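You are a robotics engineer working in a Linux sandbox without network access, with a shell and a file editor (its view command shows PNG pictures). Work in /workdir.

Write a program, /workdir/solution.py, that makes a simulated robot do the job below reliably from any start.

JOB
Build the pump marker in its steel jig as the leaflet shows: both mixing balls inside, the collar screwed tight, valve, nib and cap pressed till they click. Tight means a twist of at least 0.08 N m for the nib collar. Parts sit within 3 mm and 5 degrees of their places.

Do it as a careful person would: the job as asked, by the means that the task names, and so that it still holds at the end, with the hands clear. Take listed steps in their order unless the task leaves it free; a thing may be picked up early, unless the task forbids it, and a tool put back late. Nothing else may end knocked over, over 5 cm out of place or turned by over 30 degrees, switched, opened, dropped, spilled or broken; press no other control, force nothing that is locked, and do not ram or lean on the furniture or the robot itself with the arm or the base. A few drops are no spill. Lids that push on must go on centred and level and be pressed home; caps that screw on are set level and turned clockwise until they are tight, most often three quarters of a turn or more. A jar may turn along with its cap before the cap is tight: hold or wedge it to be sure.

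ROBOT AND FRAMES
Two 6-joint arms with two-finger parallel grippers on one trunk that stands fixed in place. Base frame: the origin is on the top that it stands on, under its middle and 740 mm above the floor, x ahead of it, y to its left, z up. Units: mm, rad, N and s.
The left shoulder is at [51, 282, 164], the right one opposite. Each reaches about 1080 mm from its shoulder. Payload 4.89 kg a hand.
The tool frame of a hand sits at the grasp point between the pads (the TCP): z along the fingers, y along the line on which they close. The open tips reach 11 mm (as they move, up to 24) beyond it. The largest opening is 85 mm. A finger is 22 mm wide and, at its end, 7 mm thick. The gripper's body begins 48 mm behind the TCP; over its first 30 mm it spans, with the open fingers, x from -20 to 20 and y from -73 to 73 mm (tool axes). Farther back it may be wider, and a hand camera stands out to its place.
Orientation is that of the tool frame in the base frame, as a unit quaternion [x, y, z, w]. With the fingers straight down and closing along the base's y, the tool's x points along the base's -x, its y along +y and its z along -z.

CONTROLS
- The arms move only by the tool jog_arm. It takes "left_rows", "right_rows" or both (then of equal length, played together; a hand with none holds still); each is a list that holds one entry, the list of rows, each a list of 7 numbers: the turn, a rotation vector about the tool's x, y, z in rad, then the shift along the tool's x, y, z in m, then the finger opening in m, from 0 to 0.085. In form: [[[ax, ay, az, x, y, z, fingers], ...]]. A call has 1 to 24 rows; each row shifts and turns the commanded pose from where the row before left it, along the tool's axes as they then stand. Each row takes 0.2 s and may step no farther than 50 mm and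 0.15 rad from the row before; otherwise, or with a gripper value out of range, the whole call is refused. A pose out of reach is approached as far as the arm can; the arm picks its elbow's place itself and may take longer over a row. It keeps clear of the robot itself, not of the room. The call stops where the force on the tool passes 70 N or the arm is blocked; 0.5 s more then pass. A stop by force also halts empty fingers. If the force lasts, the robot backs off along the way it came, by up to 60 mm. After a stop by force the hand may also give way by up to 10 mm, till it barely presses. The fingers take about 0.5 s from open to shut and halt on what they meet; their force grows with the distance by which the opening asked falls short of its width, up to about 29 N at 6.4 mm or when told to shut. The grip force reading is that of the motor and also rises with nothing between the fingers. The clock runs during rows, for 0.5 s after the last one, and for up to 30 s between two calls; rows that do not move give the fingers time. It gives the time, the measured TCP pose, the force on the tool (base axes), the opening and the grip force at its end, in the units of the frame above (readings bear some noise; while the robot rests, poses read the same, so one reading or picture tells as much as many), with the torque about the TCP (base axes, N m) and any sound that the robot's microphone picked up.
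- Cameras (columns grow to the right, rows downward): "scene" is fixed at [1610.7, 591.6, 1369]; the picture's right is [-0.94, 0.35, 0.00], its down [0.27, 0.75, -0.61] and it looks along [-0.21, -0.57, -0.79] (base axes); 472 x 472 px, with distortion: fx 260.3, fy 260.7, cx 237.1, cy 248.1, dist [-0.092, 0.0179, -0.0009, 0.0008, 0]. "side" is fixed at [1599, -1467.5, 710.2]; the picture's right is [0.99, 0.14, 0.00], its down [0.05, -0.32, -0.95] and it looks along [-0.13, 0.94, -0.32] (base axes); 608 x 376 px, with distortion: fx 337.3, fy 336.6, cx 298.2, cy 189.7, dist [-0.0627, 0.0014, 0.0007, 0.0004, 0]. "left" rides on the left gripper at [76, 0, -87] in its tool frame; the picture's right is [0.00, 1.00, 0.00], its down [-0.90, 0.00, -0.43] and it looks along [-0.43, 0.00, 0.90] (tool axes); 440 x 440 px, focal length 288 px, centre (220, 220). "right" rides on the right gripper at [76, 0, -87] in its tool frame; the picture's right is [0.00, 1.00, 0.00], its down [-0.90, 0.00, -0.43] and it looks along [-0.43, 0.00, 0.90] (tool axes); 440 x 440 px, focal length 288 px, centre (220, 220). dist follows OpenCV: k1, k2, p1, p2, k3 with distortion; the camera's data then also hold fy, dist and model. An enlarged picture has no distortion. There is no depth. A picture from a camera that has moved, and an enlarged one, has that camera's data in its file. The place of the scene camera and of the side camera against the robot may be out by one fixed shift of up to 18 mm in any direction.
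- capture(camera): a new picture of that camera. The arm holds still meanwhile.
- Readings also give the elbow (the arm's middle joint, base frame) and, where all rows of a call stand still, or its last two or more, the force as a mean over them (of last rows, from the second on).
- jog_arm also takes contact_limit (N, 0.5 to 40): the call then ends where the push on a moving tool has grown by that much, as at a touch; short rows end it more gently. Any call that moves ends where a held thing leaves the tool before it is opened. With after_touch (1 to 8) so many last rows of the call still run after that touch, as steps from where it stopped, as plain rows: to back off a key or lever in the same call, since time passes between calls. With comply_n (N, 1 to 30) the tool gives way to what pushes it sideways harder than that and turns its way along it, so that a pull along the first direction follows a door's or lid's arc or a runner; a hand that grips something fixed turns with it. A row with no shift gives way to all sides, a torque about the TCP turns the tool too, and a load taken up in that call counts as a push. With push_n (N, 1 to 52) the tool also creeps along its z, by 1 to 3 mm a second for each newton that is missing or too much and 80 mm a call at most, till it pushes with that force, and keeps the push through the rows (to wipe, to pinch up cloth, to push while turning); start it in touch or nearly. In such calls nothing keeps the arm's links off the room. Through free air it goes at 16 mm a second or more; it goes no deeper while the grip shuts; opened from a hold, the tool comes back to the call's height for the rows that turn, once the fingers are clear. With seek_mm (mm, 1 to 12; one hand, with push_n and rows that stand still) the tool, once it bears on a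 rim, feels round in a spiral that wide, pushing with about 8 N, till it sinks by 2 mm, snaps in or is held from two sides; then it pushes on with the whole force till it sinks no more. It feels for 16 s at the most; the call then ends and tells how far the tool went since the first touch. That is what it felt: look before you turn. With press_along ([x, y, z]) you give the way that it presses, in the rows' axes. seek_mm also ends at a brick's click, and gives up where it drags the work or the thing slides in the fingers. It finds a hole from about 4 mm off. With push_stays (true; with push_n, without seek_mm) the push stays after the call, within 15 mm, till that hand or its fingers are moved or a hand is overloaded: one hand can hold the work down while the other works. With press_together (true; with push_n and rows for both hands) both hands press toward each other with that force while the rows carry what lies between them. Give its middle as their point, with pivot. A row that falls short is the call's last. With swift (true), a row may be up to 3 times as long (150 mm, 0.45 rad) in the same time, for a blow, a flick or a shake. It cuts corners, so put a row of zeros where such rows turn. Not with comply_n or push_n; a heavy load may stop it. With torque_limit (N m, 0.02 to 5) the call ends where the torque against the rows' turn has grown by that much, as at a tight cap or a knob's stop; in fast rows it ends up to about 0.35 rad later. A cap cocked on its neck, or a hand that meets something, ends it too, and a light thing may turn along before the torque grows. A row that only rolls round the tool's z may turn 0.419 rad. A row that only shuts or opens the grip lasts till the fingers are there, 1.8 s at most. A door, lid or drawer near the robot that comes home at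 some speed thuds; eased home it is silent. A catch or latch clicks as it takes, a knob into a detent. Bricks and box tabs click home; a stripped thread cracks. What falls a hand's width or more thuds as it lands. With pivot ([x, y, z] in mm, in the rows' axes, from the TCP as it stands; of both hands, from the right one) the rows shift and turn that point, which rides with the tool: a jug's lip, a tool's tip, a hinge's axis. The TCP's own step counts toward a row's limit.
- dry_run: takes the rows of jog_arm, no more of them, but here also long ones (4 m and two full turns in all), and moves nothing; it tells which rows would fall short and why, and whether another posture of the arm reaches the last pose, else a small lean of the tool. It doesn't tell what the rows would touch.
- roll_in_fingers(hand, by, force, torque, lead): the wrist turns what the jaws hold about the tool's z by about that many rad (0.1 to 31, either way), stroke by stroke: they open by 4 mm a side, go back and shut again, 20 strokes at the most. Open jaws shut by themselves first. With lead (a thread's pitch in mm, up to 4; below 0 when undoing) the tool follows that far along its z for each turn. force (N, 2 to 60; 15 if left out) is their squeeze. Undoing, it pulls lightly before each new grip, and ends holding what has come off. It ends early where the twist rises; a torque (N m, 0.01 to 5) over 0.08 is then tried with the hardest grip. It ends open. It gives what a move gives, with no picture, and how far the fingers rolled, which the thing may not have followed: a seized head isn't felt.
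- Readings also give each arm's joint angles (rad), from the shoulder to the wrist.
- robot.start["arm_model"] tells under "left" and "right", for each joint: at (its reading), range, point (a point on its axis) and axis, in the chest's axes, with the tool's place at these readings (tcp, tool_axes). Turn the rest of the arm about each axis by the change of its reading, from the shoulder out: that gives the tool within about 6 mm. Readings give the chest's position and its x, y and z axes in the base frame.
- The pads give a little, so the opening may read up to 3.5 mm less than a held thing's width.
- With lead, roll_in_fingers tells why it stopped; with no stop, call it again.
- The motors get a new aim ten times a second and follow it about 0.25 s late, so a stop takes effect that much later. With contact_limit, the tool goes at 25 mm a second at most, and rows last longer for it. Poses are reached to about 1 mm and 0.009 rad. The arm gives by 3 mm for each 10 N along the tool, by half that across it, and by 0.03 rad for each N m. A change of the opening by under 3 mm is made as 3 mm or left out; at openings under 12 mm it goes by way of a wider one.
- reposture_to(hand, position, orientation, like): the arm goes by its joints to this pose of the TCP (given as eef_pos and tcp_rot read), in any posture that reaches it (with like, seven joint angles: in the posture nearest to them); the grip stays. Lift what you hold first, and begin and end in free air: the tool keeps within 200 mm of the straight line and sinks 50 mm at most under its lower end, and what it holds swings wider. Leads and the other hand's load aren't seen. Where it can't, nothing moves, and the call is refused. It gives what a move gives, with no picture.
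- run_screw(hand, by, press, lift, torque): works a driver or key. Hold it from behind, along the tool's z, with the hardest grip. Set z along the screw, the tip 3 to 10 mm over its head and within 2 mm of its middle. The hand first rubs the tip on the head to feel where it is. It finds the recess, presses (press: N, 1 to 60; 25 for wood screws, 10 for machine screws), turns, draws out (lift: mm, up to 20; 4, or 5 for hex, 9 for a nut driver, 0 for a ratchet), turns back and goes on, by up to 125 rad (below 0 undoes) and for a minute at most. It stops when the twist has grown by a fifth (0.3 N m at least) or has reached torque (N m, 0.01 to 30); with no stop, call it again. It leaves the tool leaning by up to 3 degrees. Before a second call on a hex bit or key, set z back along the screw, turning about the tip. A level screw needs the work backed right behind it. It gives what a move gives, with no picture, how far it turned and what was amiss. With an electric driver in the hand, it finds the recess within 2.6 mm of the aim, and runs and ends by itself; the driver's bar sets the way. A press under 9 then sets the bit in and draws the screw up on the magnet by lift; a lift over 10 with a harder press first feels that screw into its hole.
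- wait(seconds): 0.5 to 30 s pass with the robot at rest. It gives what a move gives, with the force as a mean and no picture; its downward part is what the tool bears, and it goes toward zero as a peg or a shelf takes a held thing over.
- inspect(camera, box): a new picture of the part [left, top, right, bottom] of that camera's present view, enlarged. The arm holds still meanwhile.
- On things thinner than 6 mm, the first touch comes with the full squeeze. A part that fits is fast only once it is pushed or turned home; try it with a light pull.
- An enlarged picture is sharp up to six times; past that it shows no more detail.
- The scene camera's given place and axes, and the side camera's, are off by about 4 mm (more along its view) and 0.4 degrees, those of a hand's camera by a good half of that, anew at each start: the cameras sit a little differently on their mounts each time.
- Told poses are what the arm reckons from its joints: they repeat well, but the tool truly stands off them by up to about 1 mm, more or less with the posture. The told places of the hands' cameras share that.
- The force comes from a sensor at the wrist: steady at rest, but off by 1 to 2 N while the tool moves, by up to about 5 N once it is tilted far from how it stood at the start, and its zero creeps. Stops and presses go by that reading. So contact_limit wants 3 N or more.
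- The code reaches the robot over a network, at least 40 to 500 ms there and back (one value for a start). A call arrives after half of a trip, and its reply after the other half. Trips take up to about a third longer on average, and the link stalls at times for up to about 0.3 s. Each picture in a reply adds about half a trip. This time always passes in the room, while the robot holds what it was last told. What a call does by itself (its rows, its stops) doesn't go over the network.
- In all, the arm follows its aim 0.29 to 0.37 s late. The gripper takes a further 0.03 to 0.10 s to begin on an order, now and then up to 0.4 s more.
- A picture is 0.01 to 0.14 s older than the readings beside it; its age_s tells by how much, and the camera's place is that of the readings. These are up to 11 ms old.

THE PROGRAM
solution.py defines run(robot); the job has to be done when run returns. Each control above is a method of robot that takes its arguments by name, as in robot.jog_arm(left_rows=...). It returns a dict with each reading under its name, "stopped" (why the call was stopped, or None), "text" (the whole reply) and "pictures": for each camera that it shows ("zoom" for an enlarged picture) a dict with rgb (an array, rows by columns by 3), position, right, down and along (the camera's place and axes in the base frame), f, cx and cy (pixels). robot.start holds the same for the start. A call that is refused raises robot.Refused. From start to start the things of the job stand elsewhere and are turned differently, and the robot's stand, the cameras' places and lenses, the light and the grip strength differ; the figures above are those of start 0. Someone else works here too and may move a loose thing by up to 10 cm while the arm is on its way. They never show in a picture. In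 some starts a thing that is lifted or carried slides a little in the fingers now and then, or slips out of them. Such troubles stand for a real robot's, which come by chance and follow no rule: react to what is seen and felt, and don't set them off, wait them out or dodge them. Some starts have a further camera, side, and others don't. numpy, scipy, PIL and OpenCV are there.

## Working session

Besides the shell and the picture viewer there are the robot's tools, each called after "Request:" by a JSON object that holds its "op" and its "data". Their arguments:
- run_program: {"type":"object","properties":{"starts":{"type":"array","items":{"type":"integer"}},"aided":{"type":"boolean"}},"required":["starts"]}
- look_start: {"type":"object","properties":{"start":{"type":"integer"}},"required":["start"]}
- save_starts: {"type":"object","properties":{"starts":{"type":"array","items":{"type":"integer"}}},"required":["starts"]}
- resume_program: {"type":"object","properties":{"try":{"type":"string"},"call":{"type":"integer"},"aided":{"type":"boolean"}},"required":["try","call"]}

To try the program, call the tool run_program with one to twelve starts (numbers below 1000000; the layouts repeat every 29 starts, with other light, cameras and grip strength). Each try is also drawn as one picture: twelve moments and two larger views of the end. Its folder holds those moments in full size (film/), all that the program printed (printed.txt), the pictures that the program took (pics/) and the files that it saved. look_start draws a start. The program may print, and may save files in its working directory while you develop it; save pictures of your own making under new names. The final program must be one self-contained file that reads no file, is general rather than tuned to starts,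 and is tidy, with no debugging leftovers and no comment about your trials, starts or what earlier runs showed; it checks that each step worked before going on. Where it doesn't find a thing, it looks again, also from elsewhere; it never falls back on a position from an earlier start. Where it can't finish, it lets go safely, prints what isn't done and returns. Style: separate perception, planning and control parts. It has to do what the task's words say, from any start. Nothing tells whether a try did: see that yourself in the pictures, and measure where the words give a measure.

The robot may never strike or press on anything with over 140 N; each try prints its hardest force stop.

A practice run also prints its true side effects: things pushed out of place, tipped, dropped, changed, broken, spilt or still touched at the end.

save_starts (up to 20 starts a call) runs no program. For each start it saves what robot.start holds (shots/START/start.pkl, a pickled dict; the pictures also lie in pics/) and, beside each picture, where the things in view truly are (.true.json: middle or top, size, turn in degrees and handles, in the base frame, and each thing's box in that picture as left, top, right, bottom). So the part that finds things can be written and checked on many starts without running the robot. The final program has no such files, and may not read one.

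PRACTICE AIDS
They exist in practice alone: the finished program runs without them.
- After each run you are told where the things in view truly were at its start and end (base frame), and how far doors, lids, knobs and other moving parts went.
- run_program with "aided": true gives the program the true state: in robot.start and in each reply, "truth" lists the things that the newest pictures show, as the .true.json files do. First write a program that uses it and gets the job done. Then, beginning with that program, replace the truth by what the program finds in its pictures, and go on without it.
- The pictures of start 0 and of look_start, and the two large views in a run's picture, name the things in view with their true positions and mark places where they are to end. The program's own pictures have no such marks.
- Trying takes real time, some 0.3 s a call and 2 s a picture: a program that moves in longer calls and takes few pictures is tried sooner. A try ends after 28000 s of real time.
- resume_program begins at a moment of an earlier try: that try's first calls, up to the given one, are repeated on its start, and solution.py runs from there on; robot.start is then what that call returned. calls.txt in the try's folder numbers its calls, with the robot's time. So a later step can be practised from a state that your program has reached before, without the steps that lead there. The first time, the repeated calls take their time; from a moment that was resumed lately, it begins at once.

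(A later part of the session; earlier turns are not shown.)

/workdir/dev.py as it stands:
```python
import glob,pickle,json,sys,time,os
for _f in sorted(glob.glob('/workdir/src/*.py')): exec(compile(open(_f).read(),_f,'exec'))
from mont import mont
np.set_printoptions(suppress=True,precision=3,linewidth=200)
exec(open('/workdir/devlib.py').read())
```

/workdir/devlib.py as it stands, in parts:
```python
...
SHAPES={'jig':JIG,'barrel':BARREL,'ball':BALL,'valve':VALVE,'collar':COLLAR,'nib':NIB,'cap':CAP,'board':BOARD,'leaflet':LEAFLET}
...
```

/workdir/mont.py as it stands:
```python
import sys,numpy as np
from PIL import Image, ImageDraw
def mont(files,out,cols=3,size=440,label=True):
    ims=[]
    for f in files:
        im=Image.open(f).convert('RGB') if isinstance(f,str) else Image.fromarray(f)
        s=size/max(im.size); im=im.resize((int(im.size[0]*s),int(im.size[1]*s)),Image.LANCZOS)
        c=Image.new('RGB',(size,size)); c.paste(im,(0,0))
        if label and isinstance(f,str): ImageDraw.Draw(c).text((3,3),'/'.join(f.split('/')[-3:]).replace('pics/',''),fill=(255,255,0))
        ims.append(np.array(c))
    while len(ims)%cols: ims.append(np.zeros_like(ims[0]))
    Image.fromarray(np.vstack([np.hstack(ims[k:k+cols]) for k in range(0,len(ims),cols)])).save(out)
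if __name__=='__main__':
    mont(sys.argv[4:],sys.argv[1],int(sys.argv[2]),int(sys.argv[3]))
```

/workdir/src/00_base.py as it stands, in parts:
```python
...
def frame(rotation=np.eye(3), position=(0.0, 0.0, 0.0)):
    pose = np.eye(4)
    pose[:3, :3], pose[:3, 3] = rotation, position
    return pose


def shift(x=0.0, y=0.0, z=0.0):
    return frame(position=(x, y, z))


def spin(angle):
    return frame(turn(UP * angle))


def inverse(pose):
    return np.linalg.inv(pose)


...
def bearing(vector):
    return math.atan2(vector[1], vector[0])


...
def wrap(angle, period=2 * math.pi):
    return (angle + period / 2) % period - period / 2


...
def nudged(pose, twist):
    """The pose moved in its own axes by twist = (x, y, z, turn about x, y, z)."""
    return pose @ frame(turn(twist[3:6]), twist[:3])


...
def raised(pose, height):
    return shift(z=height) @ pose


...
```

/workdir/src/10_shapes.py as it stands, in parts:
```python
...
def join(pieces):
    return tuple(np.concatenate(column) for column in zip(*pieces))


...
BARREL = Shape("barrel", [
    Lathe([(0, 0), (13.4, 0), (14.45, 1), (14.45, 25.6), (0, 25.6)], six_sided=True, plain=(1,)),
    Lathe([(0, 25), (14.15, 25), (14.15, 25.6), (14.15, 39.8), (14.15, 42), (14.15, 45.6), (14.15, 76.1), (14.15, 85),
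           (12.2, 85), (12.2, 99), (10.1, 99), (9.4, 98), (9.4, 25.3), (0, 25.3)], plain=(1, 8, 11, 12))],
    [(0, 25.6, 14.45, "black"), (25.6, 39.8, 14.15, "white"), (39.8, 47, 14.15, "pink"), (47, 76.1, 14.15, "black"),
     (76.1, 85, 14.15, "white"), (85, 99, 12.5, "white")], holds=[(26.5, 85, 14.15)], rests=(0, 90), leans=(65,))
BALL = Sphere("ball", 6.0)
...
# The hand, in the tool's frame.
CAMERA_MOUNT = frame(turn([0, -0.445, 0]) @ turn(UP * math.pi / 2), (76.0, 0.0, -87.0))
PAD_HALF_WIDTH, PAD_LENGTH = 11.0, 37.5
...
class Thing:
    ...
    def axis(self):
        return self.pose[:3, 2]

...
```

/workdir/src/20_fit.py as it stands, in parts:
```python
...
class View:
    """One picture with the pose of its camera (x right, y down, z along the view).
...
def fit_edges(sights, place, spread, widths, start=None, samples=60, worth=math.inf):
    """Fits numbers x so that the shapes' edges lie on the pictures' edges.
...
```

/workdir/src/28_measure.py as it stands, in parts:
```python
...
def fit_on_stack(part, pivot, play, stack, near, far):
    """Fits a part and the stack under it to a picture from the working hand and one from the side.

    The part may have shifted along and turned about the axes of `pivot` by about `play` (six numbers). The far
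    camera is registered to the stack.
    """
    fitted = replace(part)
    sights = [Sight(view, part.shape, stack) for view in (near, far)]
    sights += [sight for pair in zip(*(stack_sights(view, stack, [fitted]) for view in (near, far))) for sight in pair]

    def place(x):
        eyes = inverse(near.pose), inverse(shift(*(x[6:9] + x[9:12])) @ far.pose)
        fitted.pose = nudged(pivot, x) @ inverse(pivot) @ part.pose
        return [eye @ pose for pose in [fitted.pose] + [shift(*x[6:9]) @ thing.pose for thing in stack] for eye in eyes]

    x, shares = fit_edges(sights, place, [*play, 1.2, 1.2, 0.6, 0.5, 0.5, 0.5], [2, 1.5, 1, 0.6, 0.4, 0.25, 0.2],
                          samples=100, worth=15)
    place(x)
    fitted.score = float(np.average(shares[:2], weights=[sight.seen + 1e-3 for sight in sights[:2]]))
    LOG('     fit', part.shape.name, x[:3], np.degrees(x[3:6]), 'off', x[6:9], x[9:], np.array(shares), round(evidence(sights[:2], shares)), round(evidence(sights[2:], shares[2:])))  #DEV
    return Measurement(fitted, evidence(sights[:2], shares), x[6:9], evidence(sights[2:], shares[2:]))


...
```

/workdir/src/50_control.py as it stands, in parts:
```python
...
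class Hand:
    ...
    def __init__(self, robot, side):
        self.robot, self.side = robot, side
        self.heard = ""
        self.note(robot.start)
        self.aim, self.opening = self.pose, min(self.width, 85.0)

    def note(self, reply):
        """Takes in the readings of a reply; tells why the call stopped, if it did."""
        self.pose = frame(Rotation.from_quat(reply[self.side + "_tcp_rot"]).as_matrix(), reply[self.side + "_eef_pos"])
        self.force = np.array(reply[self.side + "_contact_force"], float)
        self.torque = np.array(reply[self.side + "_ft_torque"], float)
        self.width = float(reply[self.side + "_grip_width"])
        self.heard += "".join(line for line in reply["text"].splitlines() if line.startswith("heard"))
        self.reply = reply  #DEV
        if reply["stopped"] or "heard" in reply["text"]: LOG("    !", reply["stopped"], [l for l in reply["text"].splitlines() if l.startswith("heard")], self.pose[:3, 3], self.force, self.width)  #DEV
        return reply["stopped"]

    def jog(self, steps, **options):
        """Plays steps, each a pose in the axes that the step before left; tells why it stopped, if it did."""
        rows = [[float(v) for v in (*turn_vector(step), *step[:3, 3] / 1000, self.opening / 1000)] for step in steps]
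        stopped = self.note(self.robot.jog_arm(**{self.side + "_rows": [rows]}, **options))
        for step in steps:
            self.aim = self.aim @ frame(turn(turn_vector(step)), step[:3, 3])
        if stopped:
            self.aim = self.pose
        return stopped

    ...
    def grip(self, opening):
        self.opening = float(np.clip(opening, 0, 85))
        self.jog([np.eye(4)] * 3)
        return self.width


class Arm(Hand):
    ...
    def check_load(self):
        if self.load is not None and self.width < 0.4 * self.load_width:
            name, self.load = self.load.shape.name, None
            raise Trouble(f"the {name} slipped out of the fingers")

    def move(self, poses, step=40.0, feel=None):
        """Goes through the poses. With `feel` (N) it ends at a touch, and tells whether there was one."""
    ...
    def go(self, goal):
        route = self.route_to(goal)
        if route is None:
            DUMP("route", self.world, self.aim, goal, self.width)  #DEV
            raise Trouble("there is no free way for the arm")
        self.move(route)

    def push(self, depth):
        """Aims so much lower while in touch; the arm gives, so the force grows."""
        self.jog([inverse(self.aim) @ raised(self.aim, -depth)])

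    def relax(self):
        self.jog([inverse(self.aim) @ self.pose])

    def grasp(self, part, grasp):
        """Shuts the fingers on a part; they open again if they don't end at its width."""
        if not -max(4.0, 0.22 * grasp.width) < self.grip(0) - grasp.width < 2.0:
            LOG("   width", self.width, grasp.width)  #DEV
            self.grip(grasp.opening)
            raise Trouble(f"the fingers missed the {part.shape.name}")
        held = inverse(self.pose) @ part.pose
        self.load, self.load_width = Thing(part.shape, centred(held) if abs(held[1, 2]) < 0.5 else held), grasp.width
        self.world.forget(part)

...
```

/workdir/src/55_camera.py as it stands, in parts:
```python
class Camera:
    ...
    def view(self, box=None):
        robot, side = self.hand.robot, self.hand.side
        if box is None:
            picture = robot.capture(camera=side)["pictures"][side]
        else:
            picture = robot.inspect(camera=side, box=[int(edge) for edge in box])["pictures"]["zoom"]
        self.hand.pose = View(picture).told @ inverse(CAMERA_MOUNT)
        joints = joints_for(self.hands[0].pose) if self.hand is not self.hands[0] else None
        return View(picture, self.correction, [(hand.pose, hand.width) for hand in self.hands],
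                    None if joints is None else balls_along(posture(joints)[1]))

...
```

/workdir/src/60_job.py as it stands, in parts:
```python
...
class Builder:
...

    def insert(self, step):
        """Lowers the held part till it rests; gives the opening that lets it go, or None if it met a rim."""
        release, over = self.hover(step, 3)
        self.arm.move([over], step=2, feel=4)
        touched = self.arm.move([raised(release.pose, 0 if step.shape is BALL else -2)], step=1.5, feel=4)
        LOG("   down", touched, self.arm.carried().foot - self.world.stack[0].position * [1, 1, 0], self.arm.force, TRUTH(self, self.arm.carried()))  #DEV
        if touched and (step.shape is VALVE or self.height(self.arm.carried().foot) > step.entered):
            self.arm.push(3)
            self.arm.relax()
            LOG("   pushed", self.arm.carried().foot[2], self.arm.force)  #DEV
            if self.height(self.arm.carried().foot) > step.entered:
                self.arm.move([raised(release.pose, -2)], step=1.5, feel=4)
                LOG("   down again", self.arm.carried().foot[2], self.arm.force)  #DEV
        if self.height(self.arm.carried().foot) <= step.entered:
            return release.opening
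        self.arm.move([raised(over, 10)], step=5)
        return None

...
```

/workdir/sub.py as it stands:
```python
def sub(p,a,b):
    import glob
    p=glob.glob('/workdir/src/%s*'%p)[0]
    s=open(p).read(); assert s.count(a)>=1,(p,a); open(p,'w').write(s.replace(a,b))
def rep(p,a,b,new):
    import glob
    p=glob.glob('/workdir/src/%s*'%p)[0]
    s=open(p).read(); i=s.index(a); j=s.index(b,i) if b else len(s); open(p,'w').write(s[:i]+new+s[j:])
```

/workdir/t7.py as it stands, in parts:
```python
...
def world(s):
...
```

```bash
cd /workdir && cat > p.py <<'E'
from sub import *
sub('50','''        self.heard = ""
        self.note(robot.start)
''','''        self.heard, self.offset = "", np.zeros(3)
        self.note(robot.start)
''')
sub('50','''        self.pose = frame(Rotation.from_quat(reply[self.side + "_tcp_rot"]).as_matrix(), reply[self.side + "_eef_pos"])
''','''        self.pose = frame(Rotation.from_quat(reply[self.side + "_tcp_rot"]).as_matrix(),
                          self.offset + reply[self.side + "_eef_pos"])
''')
sub('50','''    def jog(self, steps, **options):
''','''    def align(self, pose):
        """Takes in the tool's pose as a picture tells it; the readings, which lie a little off, are drawn to that."""
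        change = 0.5 * (pose - self.pose)[:3, 3]
        self.offset, self.aim, self.pose = self.offset + change, shift(*change) @ self.aim, pose

    def jog(self, steps, **options):
''')
sub('55','''        self.hand.pose = View(picture).told @ inverse(CAMERA_MOUNT)
''','''        self.hand.align(View(picture).told @ inverse(CAMERA_MOUNT))
''')
sub('10','(76.0, 0.0, -87.0))','(75.7, 0.0, -87.0))')
sub('50','''        if self.load is not None and self.width < 0.4 * self.load_width:
''','''        if self.load is not None and self.width < max(0.4 * self.load_width, self.opening + 1):
''')
sub('50','''        self.move(route)

''','''        self.move(route, step=40.0 if self.load is None else 15.0)

''')
sub('50','''        """Shuts the fingers on a part; they open again if they don't end at its width."""
        if not -max(4.0, 0.22 * grasp.width) < self.grip(0) - grasp.width < 2.0:
''','''        """Shuts the fingers on a part, lightly on a ball; they open again if they don't end at its width."""
        self.grip(grasp.width - 2.5 if part.shape is BALL else 0)
        if not max(grasp.width - max(4.0, 0.22 * grasp.width), self.opening + 1) < self.width < grasp.width + 2:
''')
sub('28','''        fitted.pose = nudged(pivot, x) @ inverse(pivot) @ part.pose
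''','''        fitted.pose = nudged(pivot, x) @ inverse(pivot) @ part.pose @ spin(x[12])
''')
sub('28','''    x, shares = fit_edges(sights, place, [*play, 1.2, 1.2, 0.6, 0.5, 0.5, 0.5], [2, 1.5, 1, 0.6, 0.4, 0.25, 0.2],
                          samples=100, worth=15)
''','''    spread = [*play, 1.2, 1.2, 0.6, 0.5, 0.5, 0.5, 0.1 if part.shape.six_sided else 0.001]
    x, shares = fit_edges(sights, place, spread, [2, 1.5, 1, 0.6, 0.4, 0.25, 0.2], samples=100, worth=15)
''')
sub('28',"x[6:9], x[9:], np","x[6:9], x[9:12], np.degrees(x[12]), np")
sub('28','''    The part may have shifted along and turned about the axes of `pivot` by about `play` (six numbers). The far
    camera is registered to the stack.
''','''    The part may have shifted along and turned about the axes of `pivot` by about `play` (six numbers), and rolled
    about its own axis. The far camera is registered to the stack.
''')
sub('60','''            self.arm.push(3)
            self.arm.relax()
''','''            self.arm.push(3)
            if step.shape.six_sided:
                self.feel_for_socket()
            self.arm.relax()
''')
sub('60','''                self.arm.move([raised(release.pose, -2)], step=1.5, feel=4)
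''','''                self.arm.move([raised(self.arm.aim, release.pose[2, 3] - 2 - self.arm.aim[2, 3])], step=1.5, feel=4)
''')
sub('60','''    def insert(self, step):
''','''    def feel_for_socket(self):
        """Turns the six-sided barrel to and fro while it is pushed on the socket's rim, till it sinks in."""
        arm, jig = self.arm, self.world.stack[0].pose
        for angle in [0.04] * 5 + [-0.04] * 10:
            if arm.pose[2, 3] - arm.aim[2, 3] < 1.5:
                return
            arm.jog([inverse(arm.aim) @ jig @ spin(angle) @ inverse(jig) @ arm.aim])
            LOG("   feel", angle, arm.pose[2, 3], arm.aim[2, 3], arm.force)  #DEV

    def insert(self, step):
''')
E
python3 p.py; cat devlib.py | head -40; cat > t19.py <<'E'
exec(open('dev.py').read())
LOG=lambda *a: None
import re
def load(f):
    views,things=pickle.load(open(f,'rb')); V=[]
    for png,told,pose,fo,c,(hands,limbs) in views:
        v=View.__new__(View); v.rgb=cv2.imdecode(png,1); v.told,v.pose,v.f,v.centre,v.hands,v.limbs=told,pose,fo,c,hands,limbs; v.size=np.array(v.rgb.shape[1::-1]); v._tensors={}; V.append(v)
    return V,[Thing(SHAPES[n],p) for n,p in things]
for d in sorted(glob.glob('runs/052_*')):
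  out=[]
  for f in sorted(glob.glob(d+'/k*measure_barrel.jpg'))[:3]:
    V,T=load(f.split('_measure')[0]+'.pkl'); hand=V[0].hands[0][0]; r=[]
    if V[0].hands[0][1]>35: continue
    for a in (0,0.12,-0.12):
        m=fit_on_stack(Thing(BARREL,T[0].pose@spin(a)),hand@shift(z=16),[2.5,0.3,2.5,0.01,0.05,0.01],T[1:],*V)
        r.append('%.1f(%d)'%(math.degrees(wrap(bearing(m.part.pose[:,0])-bearing(T[0].pose[:,0]))),m.evidence))
    out.append(' '.join(r))
  print(d[-3:],' | '.join(out),flush=True)
E
python3 t19.py
```

```text
import pickle,time
SHAPES={'jig':JIG,'barrel':BARREL,'ball':BALL,'valve':VALVE,'collar':COLLAR,'nib':NIB,'cap':CAP,'board':BOARD,'leaflet':LEAFLET}
def shape_of(t): return SHAPES.get(t['name'].split()[-1])
def draw(view,shape,pose,hidden=(),im=None,col=(255,255,0)):
    im=view.rgb.copy() if im is None else im
    _,px,_=Sight(view,shape,hidden).outline(inverse(view.pose)@pose,max(0.8,3*(inverse(view.pose)@pose)[2,3]/view.f))
    for u in px: cv2.circle(im,(int(u[0]*16),int(u[1]*16)),10,col,-1,cv2.LINE_AA,4)
    return im
def LOG(*a):
    with open('log.txt','a') as f: print(*[np.round(x,2).tolist() if isinstance(x,(np.ndarray,float,np.floating)) else x for x in a],file=f)
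def load_data(start):
    import glob
    L,data,T=pickle.load(open(sorted(glob.glob('/workdir/runs/*_start%d/data.pkl'%start))[-1],'rb')); out=[]
    for tag,png,told,f,c,hands in data:
        v=View(dict(rgb=cv2.imdecode(png,1),right=told[:3,0],down=told[:3,1],along=told[:3,2],position=told[:3,3],f=f,cx=c[0]+.5,cy=c[1]+.5),hands=hands)
        out.append((tag,v))
    return L,out
def load_k(path):
    V,T=pickle.load(open(path,'rb')); out=[]
    for png,told,pose,f,c,hands in V:
        hands,limbs=hands if isinstance(hands,tuple) else (hands,None)
        v=View(dict(rgb=cv2.imdecode(png,1),right=told[:3,0],down=told[:3,1],along=told[:3,2],position=told[:3,3],f=f,cx=c[0]+.5,cy=c[1]+.5),hands=hands,limbs=limbs); v.pose=pose; out.append(v)
    return out,[Thing(SHAPES[n],p) for n,p in T]
def LOG(*a): print(*[np.round(x,2).tolist() if isinstance(x,(np.ndarray,float,np.floating)) else x for x in a])
def load_w(path):
    T,data=pickle.load(open(path,'rb')); w=World(); S=dict(SHAPES,**{s.name:s for s in (BOARD,LEAFLET,OTHER_HAND,RING,JIG)})
    for n,p,sc,st in T:
        w.things.append(Thing(S[n],p,sc))
        if st: w.stack.append(w.things[-1])
    w.stack.sort(key=lambda t:t.position[2])
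    return w,data
def DUMP(*a): pass
145 -0.5(457) -0.2(457) -0.8(451) | -0.6(462) -0.4(458) -0.8(462) | -0.5(464) -0.3(462) -0.7(461)
146 -0.2(416) -0.0(414) -0.4(418) | -0.3(395) -0.1(393) -0.4(394)
147 0.1(412) 0.4(414) -0.1(413) | 0.3(368) 0.6(368) 0.0(364)
148 0.0(437) 0.2(431) -0.2(436) | -0.3(419) -0.1(418) -0.4(418) | -0.2(419) -0.0(421) -0.3(421)
149 0.3(397) 0.6(399) 0.0(394) | 0.6(402) 0.8(403) 0.3(398)
150 0.5(485) 0.9(478) 0.2(480) | 0.2(464) 0.4(465) -0.0(463)
153 6.7(363) 6.9(365) 6.5(367) | 6.7(369) 6.8(372) 6.6(369) | 6.7(371) 6.9(369) 6.6(370)
155 0.7(290) 0.9(292) 0.5(289) | 0.3(292) 0.5(287) 0.1(291) | 0.2(298) 0.4(295) -0.0(298)
160 -0.1(430) 0.6(428) -0.6(424) | -0.2(422) 0.1(428) -0.5(422)
167 0.2(469) 0.5(465) -0.1(467) | 0.2(424) 0.5(423) 0.0(423) | 0.3(393) 0.5(390) 0.1(392)
169 -0.0(447) 0.2(445) -0.2(447) | -0.2(411) 0.1(411) -0.4(410)
173 -0.1(468) 0.1(470) -0.2(467) | -0.0(454) 0.1(454) -0.1(453)
```

```bash
cd /workdir && ls && wc -l src/* && cat build.py
```

```text
bak
build.py
dev.py
dev_shape.py
dev_shape2.py
dev_shape3.py
devhooks.py
devlib.py
exp1.py
exp10.py
exp11.py
exp12.py
exp13.py
exp2.py
exp3.py
exp4.py
exp5.py
exp6.py
exp7.py
exp8.py
exp9.py
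exp_common.py
inj1.py
lg.sh
lib0.py
mk.py
mont.py
p.py
par.sh
pics
runs
shots
show_truth.py
sm.sh
solution.py
src
start0
sub.py
t.py
t10.py
t11.py
t12.py
t13.py
t14.py
t15.py
t16.py
t17.py
t18.py
t19.py
t2.py
t3.py
t4.py
t5.py
t6.py
t7.py
t8.py
t9.py
trace.py
v
   131 src/00_base.py
   276 src/10_shapes.py
   188 src/20_fit.py
   291 src/22_search.py
    35 src/24_survey.py
    48 src/26_calibrate.py
    96 src/28_measure.py
   236 src/40_arm.py
   197 src/45_grasp.py
    70 src/47_regrasp.py
    54 src/48_looks.py
   174 src/50_control.py
    27 src/55_camera.py
   212 src/57_scout.py
   344 src/60_job.py
  2379 total
import glob,sys
text=''.join(open(p).read() for p in sorted(glob.glob('/workdir/src/*.py')))
if len(sys.argv)>1: text+=''.join(open(p).read() for p in sys.argv[1:])
else: text=''.join(l for l in text.splitlines(True) if '#DEV' not in l)
open('/workdir/solution.py','w').write(text)
```

```bash
cd /workdir && diff -ru bak/src_052 src | head -400
```

```text
diff -ru bak/src_052/10_shapes.py src/10_shapes.py
--- bak/src_052/10_shapes.py	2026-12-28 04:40:40.057998605 +0000
+++ src/10_shapes.py	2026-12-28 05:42:28.229726171 +0000
@@ -214,7 +214,7 @@
 
 
 # The hand, in the tool's frame.
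-CAMERA_MOUNT = frame(turn([0, -0.445, 0]) @ turn(UP * math.pi / 2), (76.0, 0.0, -87.0))
+CAMERA_MOUNT = frame(turn([0, -0.445, 0]) @ turn(UP * math.pi / 2), (75.7, 0.0, -87.0))
 PAD_HALF_WIDTH, PAD_LENGTH = 11.0, 37.5
 
 
diff -ru bak/src_052/28_measure.py src/28_measure.py
--- bak/src_052/28_measure.py	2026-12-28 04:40:40.058606885 +0000
+++ src/28_measure.py	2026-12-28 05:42:28.230585661 +0000
@@ -63,8 +63,8 @@
 def fit_on_stack(part, pivot, play, stack, near, far):
     """Fits a part and the stack under it to a picture from the working hand and one from the side.
 
-    The part may have shifted along and turned about the axes of `pivot` by about `play` (six numbers). The far
-    camera is registered to the stack.
+    The part may have shifted along and turned about the axes of `pivot` by about `play` (six numbers), and rolled
+    about its own axis. The far camera is registered to the stack.
     """
     fitted = replace(part)
     sights = [Sight(view, part.shape, stack) for view in (near, far)]
@@ -72,14 +72,14 @@
 
     def place(x):
         eyes = inverse(near.pose), inverse(shift(*(x[6:9] + x[9:12])) @ far.pose)
-        fitted.pose = nudged(pivot, x) @ inverse(pivot) @ part.pose
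+        fitted.pose = nudged(pivot, x) @ inverse(pivot) @ part.pose @ spin(x[12])
         return [eye @ pose for pose in [fitted.pose] + [shift(*x[6:9]) @ thing.pose for thing in stack] for eye in eyes]
 
-    x, shares = fit_edges(sights, place, [*play, 1.2, 1.2, 0.6, 0.5, 0.5, 0.5], [2, 1.5, 1, 0.6, 0.4, 0.25, 0.2],
-                          samples=100, worth=15)
+    spread = [*play, 1.2, 1.2, 0.6, 0.5, 0.5, 0.5, 0.1 if part.shape.six_sided else 0.001]
+    x, shares = fit_edges(sights, place, spread, [2, 1.5, 1, 0.6, 0.4, 0.25, 0.2], samples=100, worth=15)
     place(x)
     fitted.score = float(np.average(shares[:2], weights=[sight.seen + 1e-3 for sight in sights[:2]]))
-    LOG('     fit', part.shape.name, x[:3], np.degrees(x[3:6]), 'off', x[6:9], x[9:], np.array(shares), round(evidence(sights[:2], shares)), round(evidence(sights[2:], shares[2:])))  #DEV
+    LOG('     fit', part.shape.name, x[:3], np.degrees(x[3:6]), 'off', x[6:9], x[9:12], np.degrees(x[12]), np.array(shares), round(evidence(sights[:2], shares)), round(evidence(sights[2:], shares[2:])))  #DEV
     return Measurement(fitted, evidence(sights[:2], shares), x[6:9], evidence(sights[2:], shares[2:]))
 
 
diff -ru bak/src_052/50_control.py src/50_control.py
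--- bak/src_052/50_control.py	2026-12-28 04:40:40.058099095 +0000
+++ src/50_control.py	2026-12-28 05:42:28.230003871 +0000
@@ -19,13 +19,14 @@
 
     def __init__(self, robot, side):
         self.robot, self.side = robot, side
-        self.heard = ""
+        self.heard, self.offset = "", np.zeros(3)
         self.note(robot.start)
         self.aim, self.opening = self.pose, min(self.width, 85.0)
 
     def note(self, reply):
         """Takes in the readings of a reply; tells why the call stopped, if it did."""
-        self.pose = frame(Rotation.from_quat(reply[self.side + "_tcp_rot"]).as_matrix(), reply[self.side + "_eef_pos"])
+        self.pose = frame(Rotation.from_quat(reply[self.side + "_tcp_rot"]).as_matrix(),
+                          self.offset + reply[self.side + "_eef_pos"])
         self.force = np.array(reply[self.side + "_contact_force"], float)
         self.torque = np.array(reply[self.side + "_ft_torque"], float)
         self.width = float(reply[self.side + "_grip_width"])
@@ -34,6 +35,11 @@
         if reply["stopped"] or "heard" in reply["text"]: LOG("    !", reply["stopped"], [l for l in reply["text"].splitlines() if l.startswith("heard")], self.pose[:3, 3], self.force, self.width)  #DEV
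         return reply["stopped"]
 
+    def align(self, pose):
+        """Takes in the tool's pose as a picture tells it; the readings, which lie a little off, are drawn to that."""
+        change = 0.5 * (pose - self.pose)[:3, 3]
+        self.offset, self.aim, self.pose = self.offset + change, shift(*change) @ self.aim, pose
+
     def jog(self, steps, **options):
         """Plays steps, each a pose in the axes that the step before left; tells why it stopped, if it did."""
         rows = [[float(v) for v in (*turn_vector(step), *step[:3, 3] / 1000, self.opening / 1000)] for step in steps]
@@ -85,7 +91,7 @@
         return Thing(self.load.shape, self.pose @ self.load.pose)
 
     def check_load(self):
-        if self.load is not None and self.width < 0.4 * self.load_width:
+        if self.load is not None and self.width < max(0.4 * self.load_width, self.opening + 1):
             name, self.load = self.load.shape.name, None
             raise Trouble(f"the {name} slipped out of the fingers")
 
@@ -113,7 +119,7 @@
         if route is None:
             DUMP("route", self.world, self.aim, goal, self.width)  #DEV
             raise Trouble("there is no free way for the arm")
-        self.move(route)
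+        self.move(route, step=40.0 if self.load is None else 15.0)
 
     def push(self, depth):
         """Aims so much lower while in touch; the arm gives, so the force grows."""
@@ -123,8 +129,9 @@
         self.jog([inverse(self.aim) @ self.pose])
 
     def grasp(self, part, grasp):
-        """Shuts the fingers on a part; they open again if they don't end at its width."""
-        if not -max(4.0, 0.22 * grasp.width) < self.grip(0) - grasp.width < 2.0:
+        """Shuts the fingers on a part, lightly on a ball; they open again if they don't end at its width."""
+        self.grip(grasp.width - 2.5 if part.shape is BALL else 0)
+        if not max(grasp.width - max(4.0, 0.22 * grasp.width), self.opening + 1) < self.width < grasp.width + 2:
             LOG("   width", self.width, grasp.width)  #DEV
             self.grip(grasp.opening)
             raise Trouble(f"the fingers missed the {part.shape.name}")
diff -ru bak/src_052/55_camera.py src/55_camera.py
--- bak/src_052/55_camera.py	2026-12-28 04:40:40.058206835 +0000
+++ src/55_camera.py	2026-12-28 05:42:28.229461271 +0000
@@ -14,7 +14,7 @@
             picture = robot.capture(camera=side)["pictures"][side]
         else:
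             picture = robot.inspect(camera=side, box=[int(edge) for edge in box])["pictures"]["zoom"]
-        self.hand.pose = View(picture).told @ inverse(CAMERA_MOUNT)
+        self.hand.align(View(picture).told @ inverse(CAMERA_MOUNT))
         joints = joints_for(self.hands[0].pose) if self.hand is not self.hands[0] else None
         return View(picture, self.correction, [(hand.pose, hand.width) for hand in self.hands],
                     None if joints is None else balls_along(posture(joints)[1]))
diff -ru bak/src_052/60_job.py src/60_job.py
--- bak/src_052/60_job.py	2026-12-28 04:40:40.059902975 +0000
+++ src/60_job.py	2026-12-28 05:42:28.230962881 +0000
@@ -149,6 +149,15 @@
         if not close:
             raise Trouble(f"the {step.shape.name} keeps meeting something over the stack")
 
+    def feel_for_socket(self):
+        """Turns the six-sided barrel to and fro while it is pushed on the socket's rim, till it sinks in."""
+        arm, jig = self.arm, self.world.stack[0].pose
+        for angle in [0.04] * 5 + [-0.04] * 10:
+            if arm.pose[2, 3] - arm.aim[2, 3] < 1.5:
+                return
+            arm.jog([inverse(arm.aim) @ jig @ spin(angle) @ inverse(jig) @ arm.aim])
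+            LOG("   feel", angle, arm.pose[2, 3], arm.aim[2, 3], arm.force)  #DEV
+
     def insert(self, step):
         """Lowers the held part till it rests; gives the opening that lets it go, or None if it met a rim."""
         release, over = self.hover(step, 3)
@@ -157,10 +166,12 @@
         LOG("   down", touched, self.arm.carried().foot - self.world.stack[0].position * [1, 1, 0], self.arm.force, TRUTH(self, self.arm.carried()))  #DEV
         if touched and (step.shape is VALVE or self.height(self.arm.carried().foot) > step.entered):
             self.arm.push(3)
+            if step.shape.six_sided:
+                self.feel_for_socket()
             self.arm.relax()
             LOG("   pushed", self.arm.carried().foot[2], self.arm.force)  #DEV
             if self.height(self.arm.carried().foot) > step.entered:
-                self.arm.move([raised(release.pose, -2)], step=1.5, feel=4)
+                self.arm.move([raised(self.arm.aim, release.pose[2, 3] - 2 - self.arm.aim[2, 3])], step=1.5, feel=4)
                 LOG("   down again", self.arm.carried().foot[2], self.arm.force)  #DEV
         if self.height(self.arm.carried().foot) <= step.entered:
             return release.opening
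```

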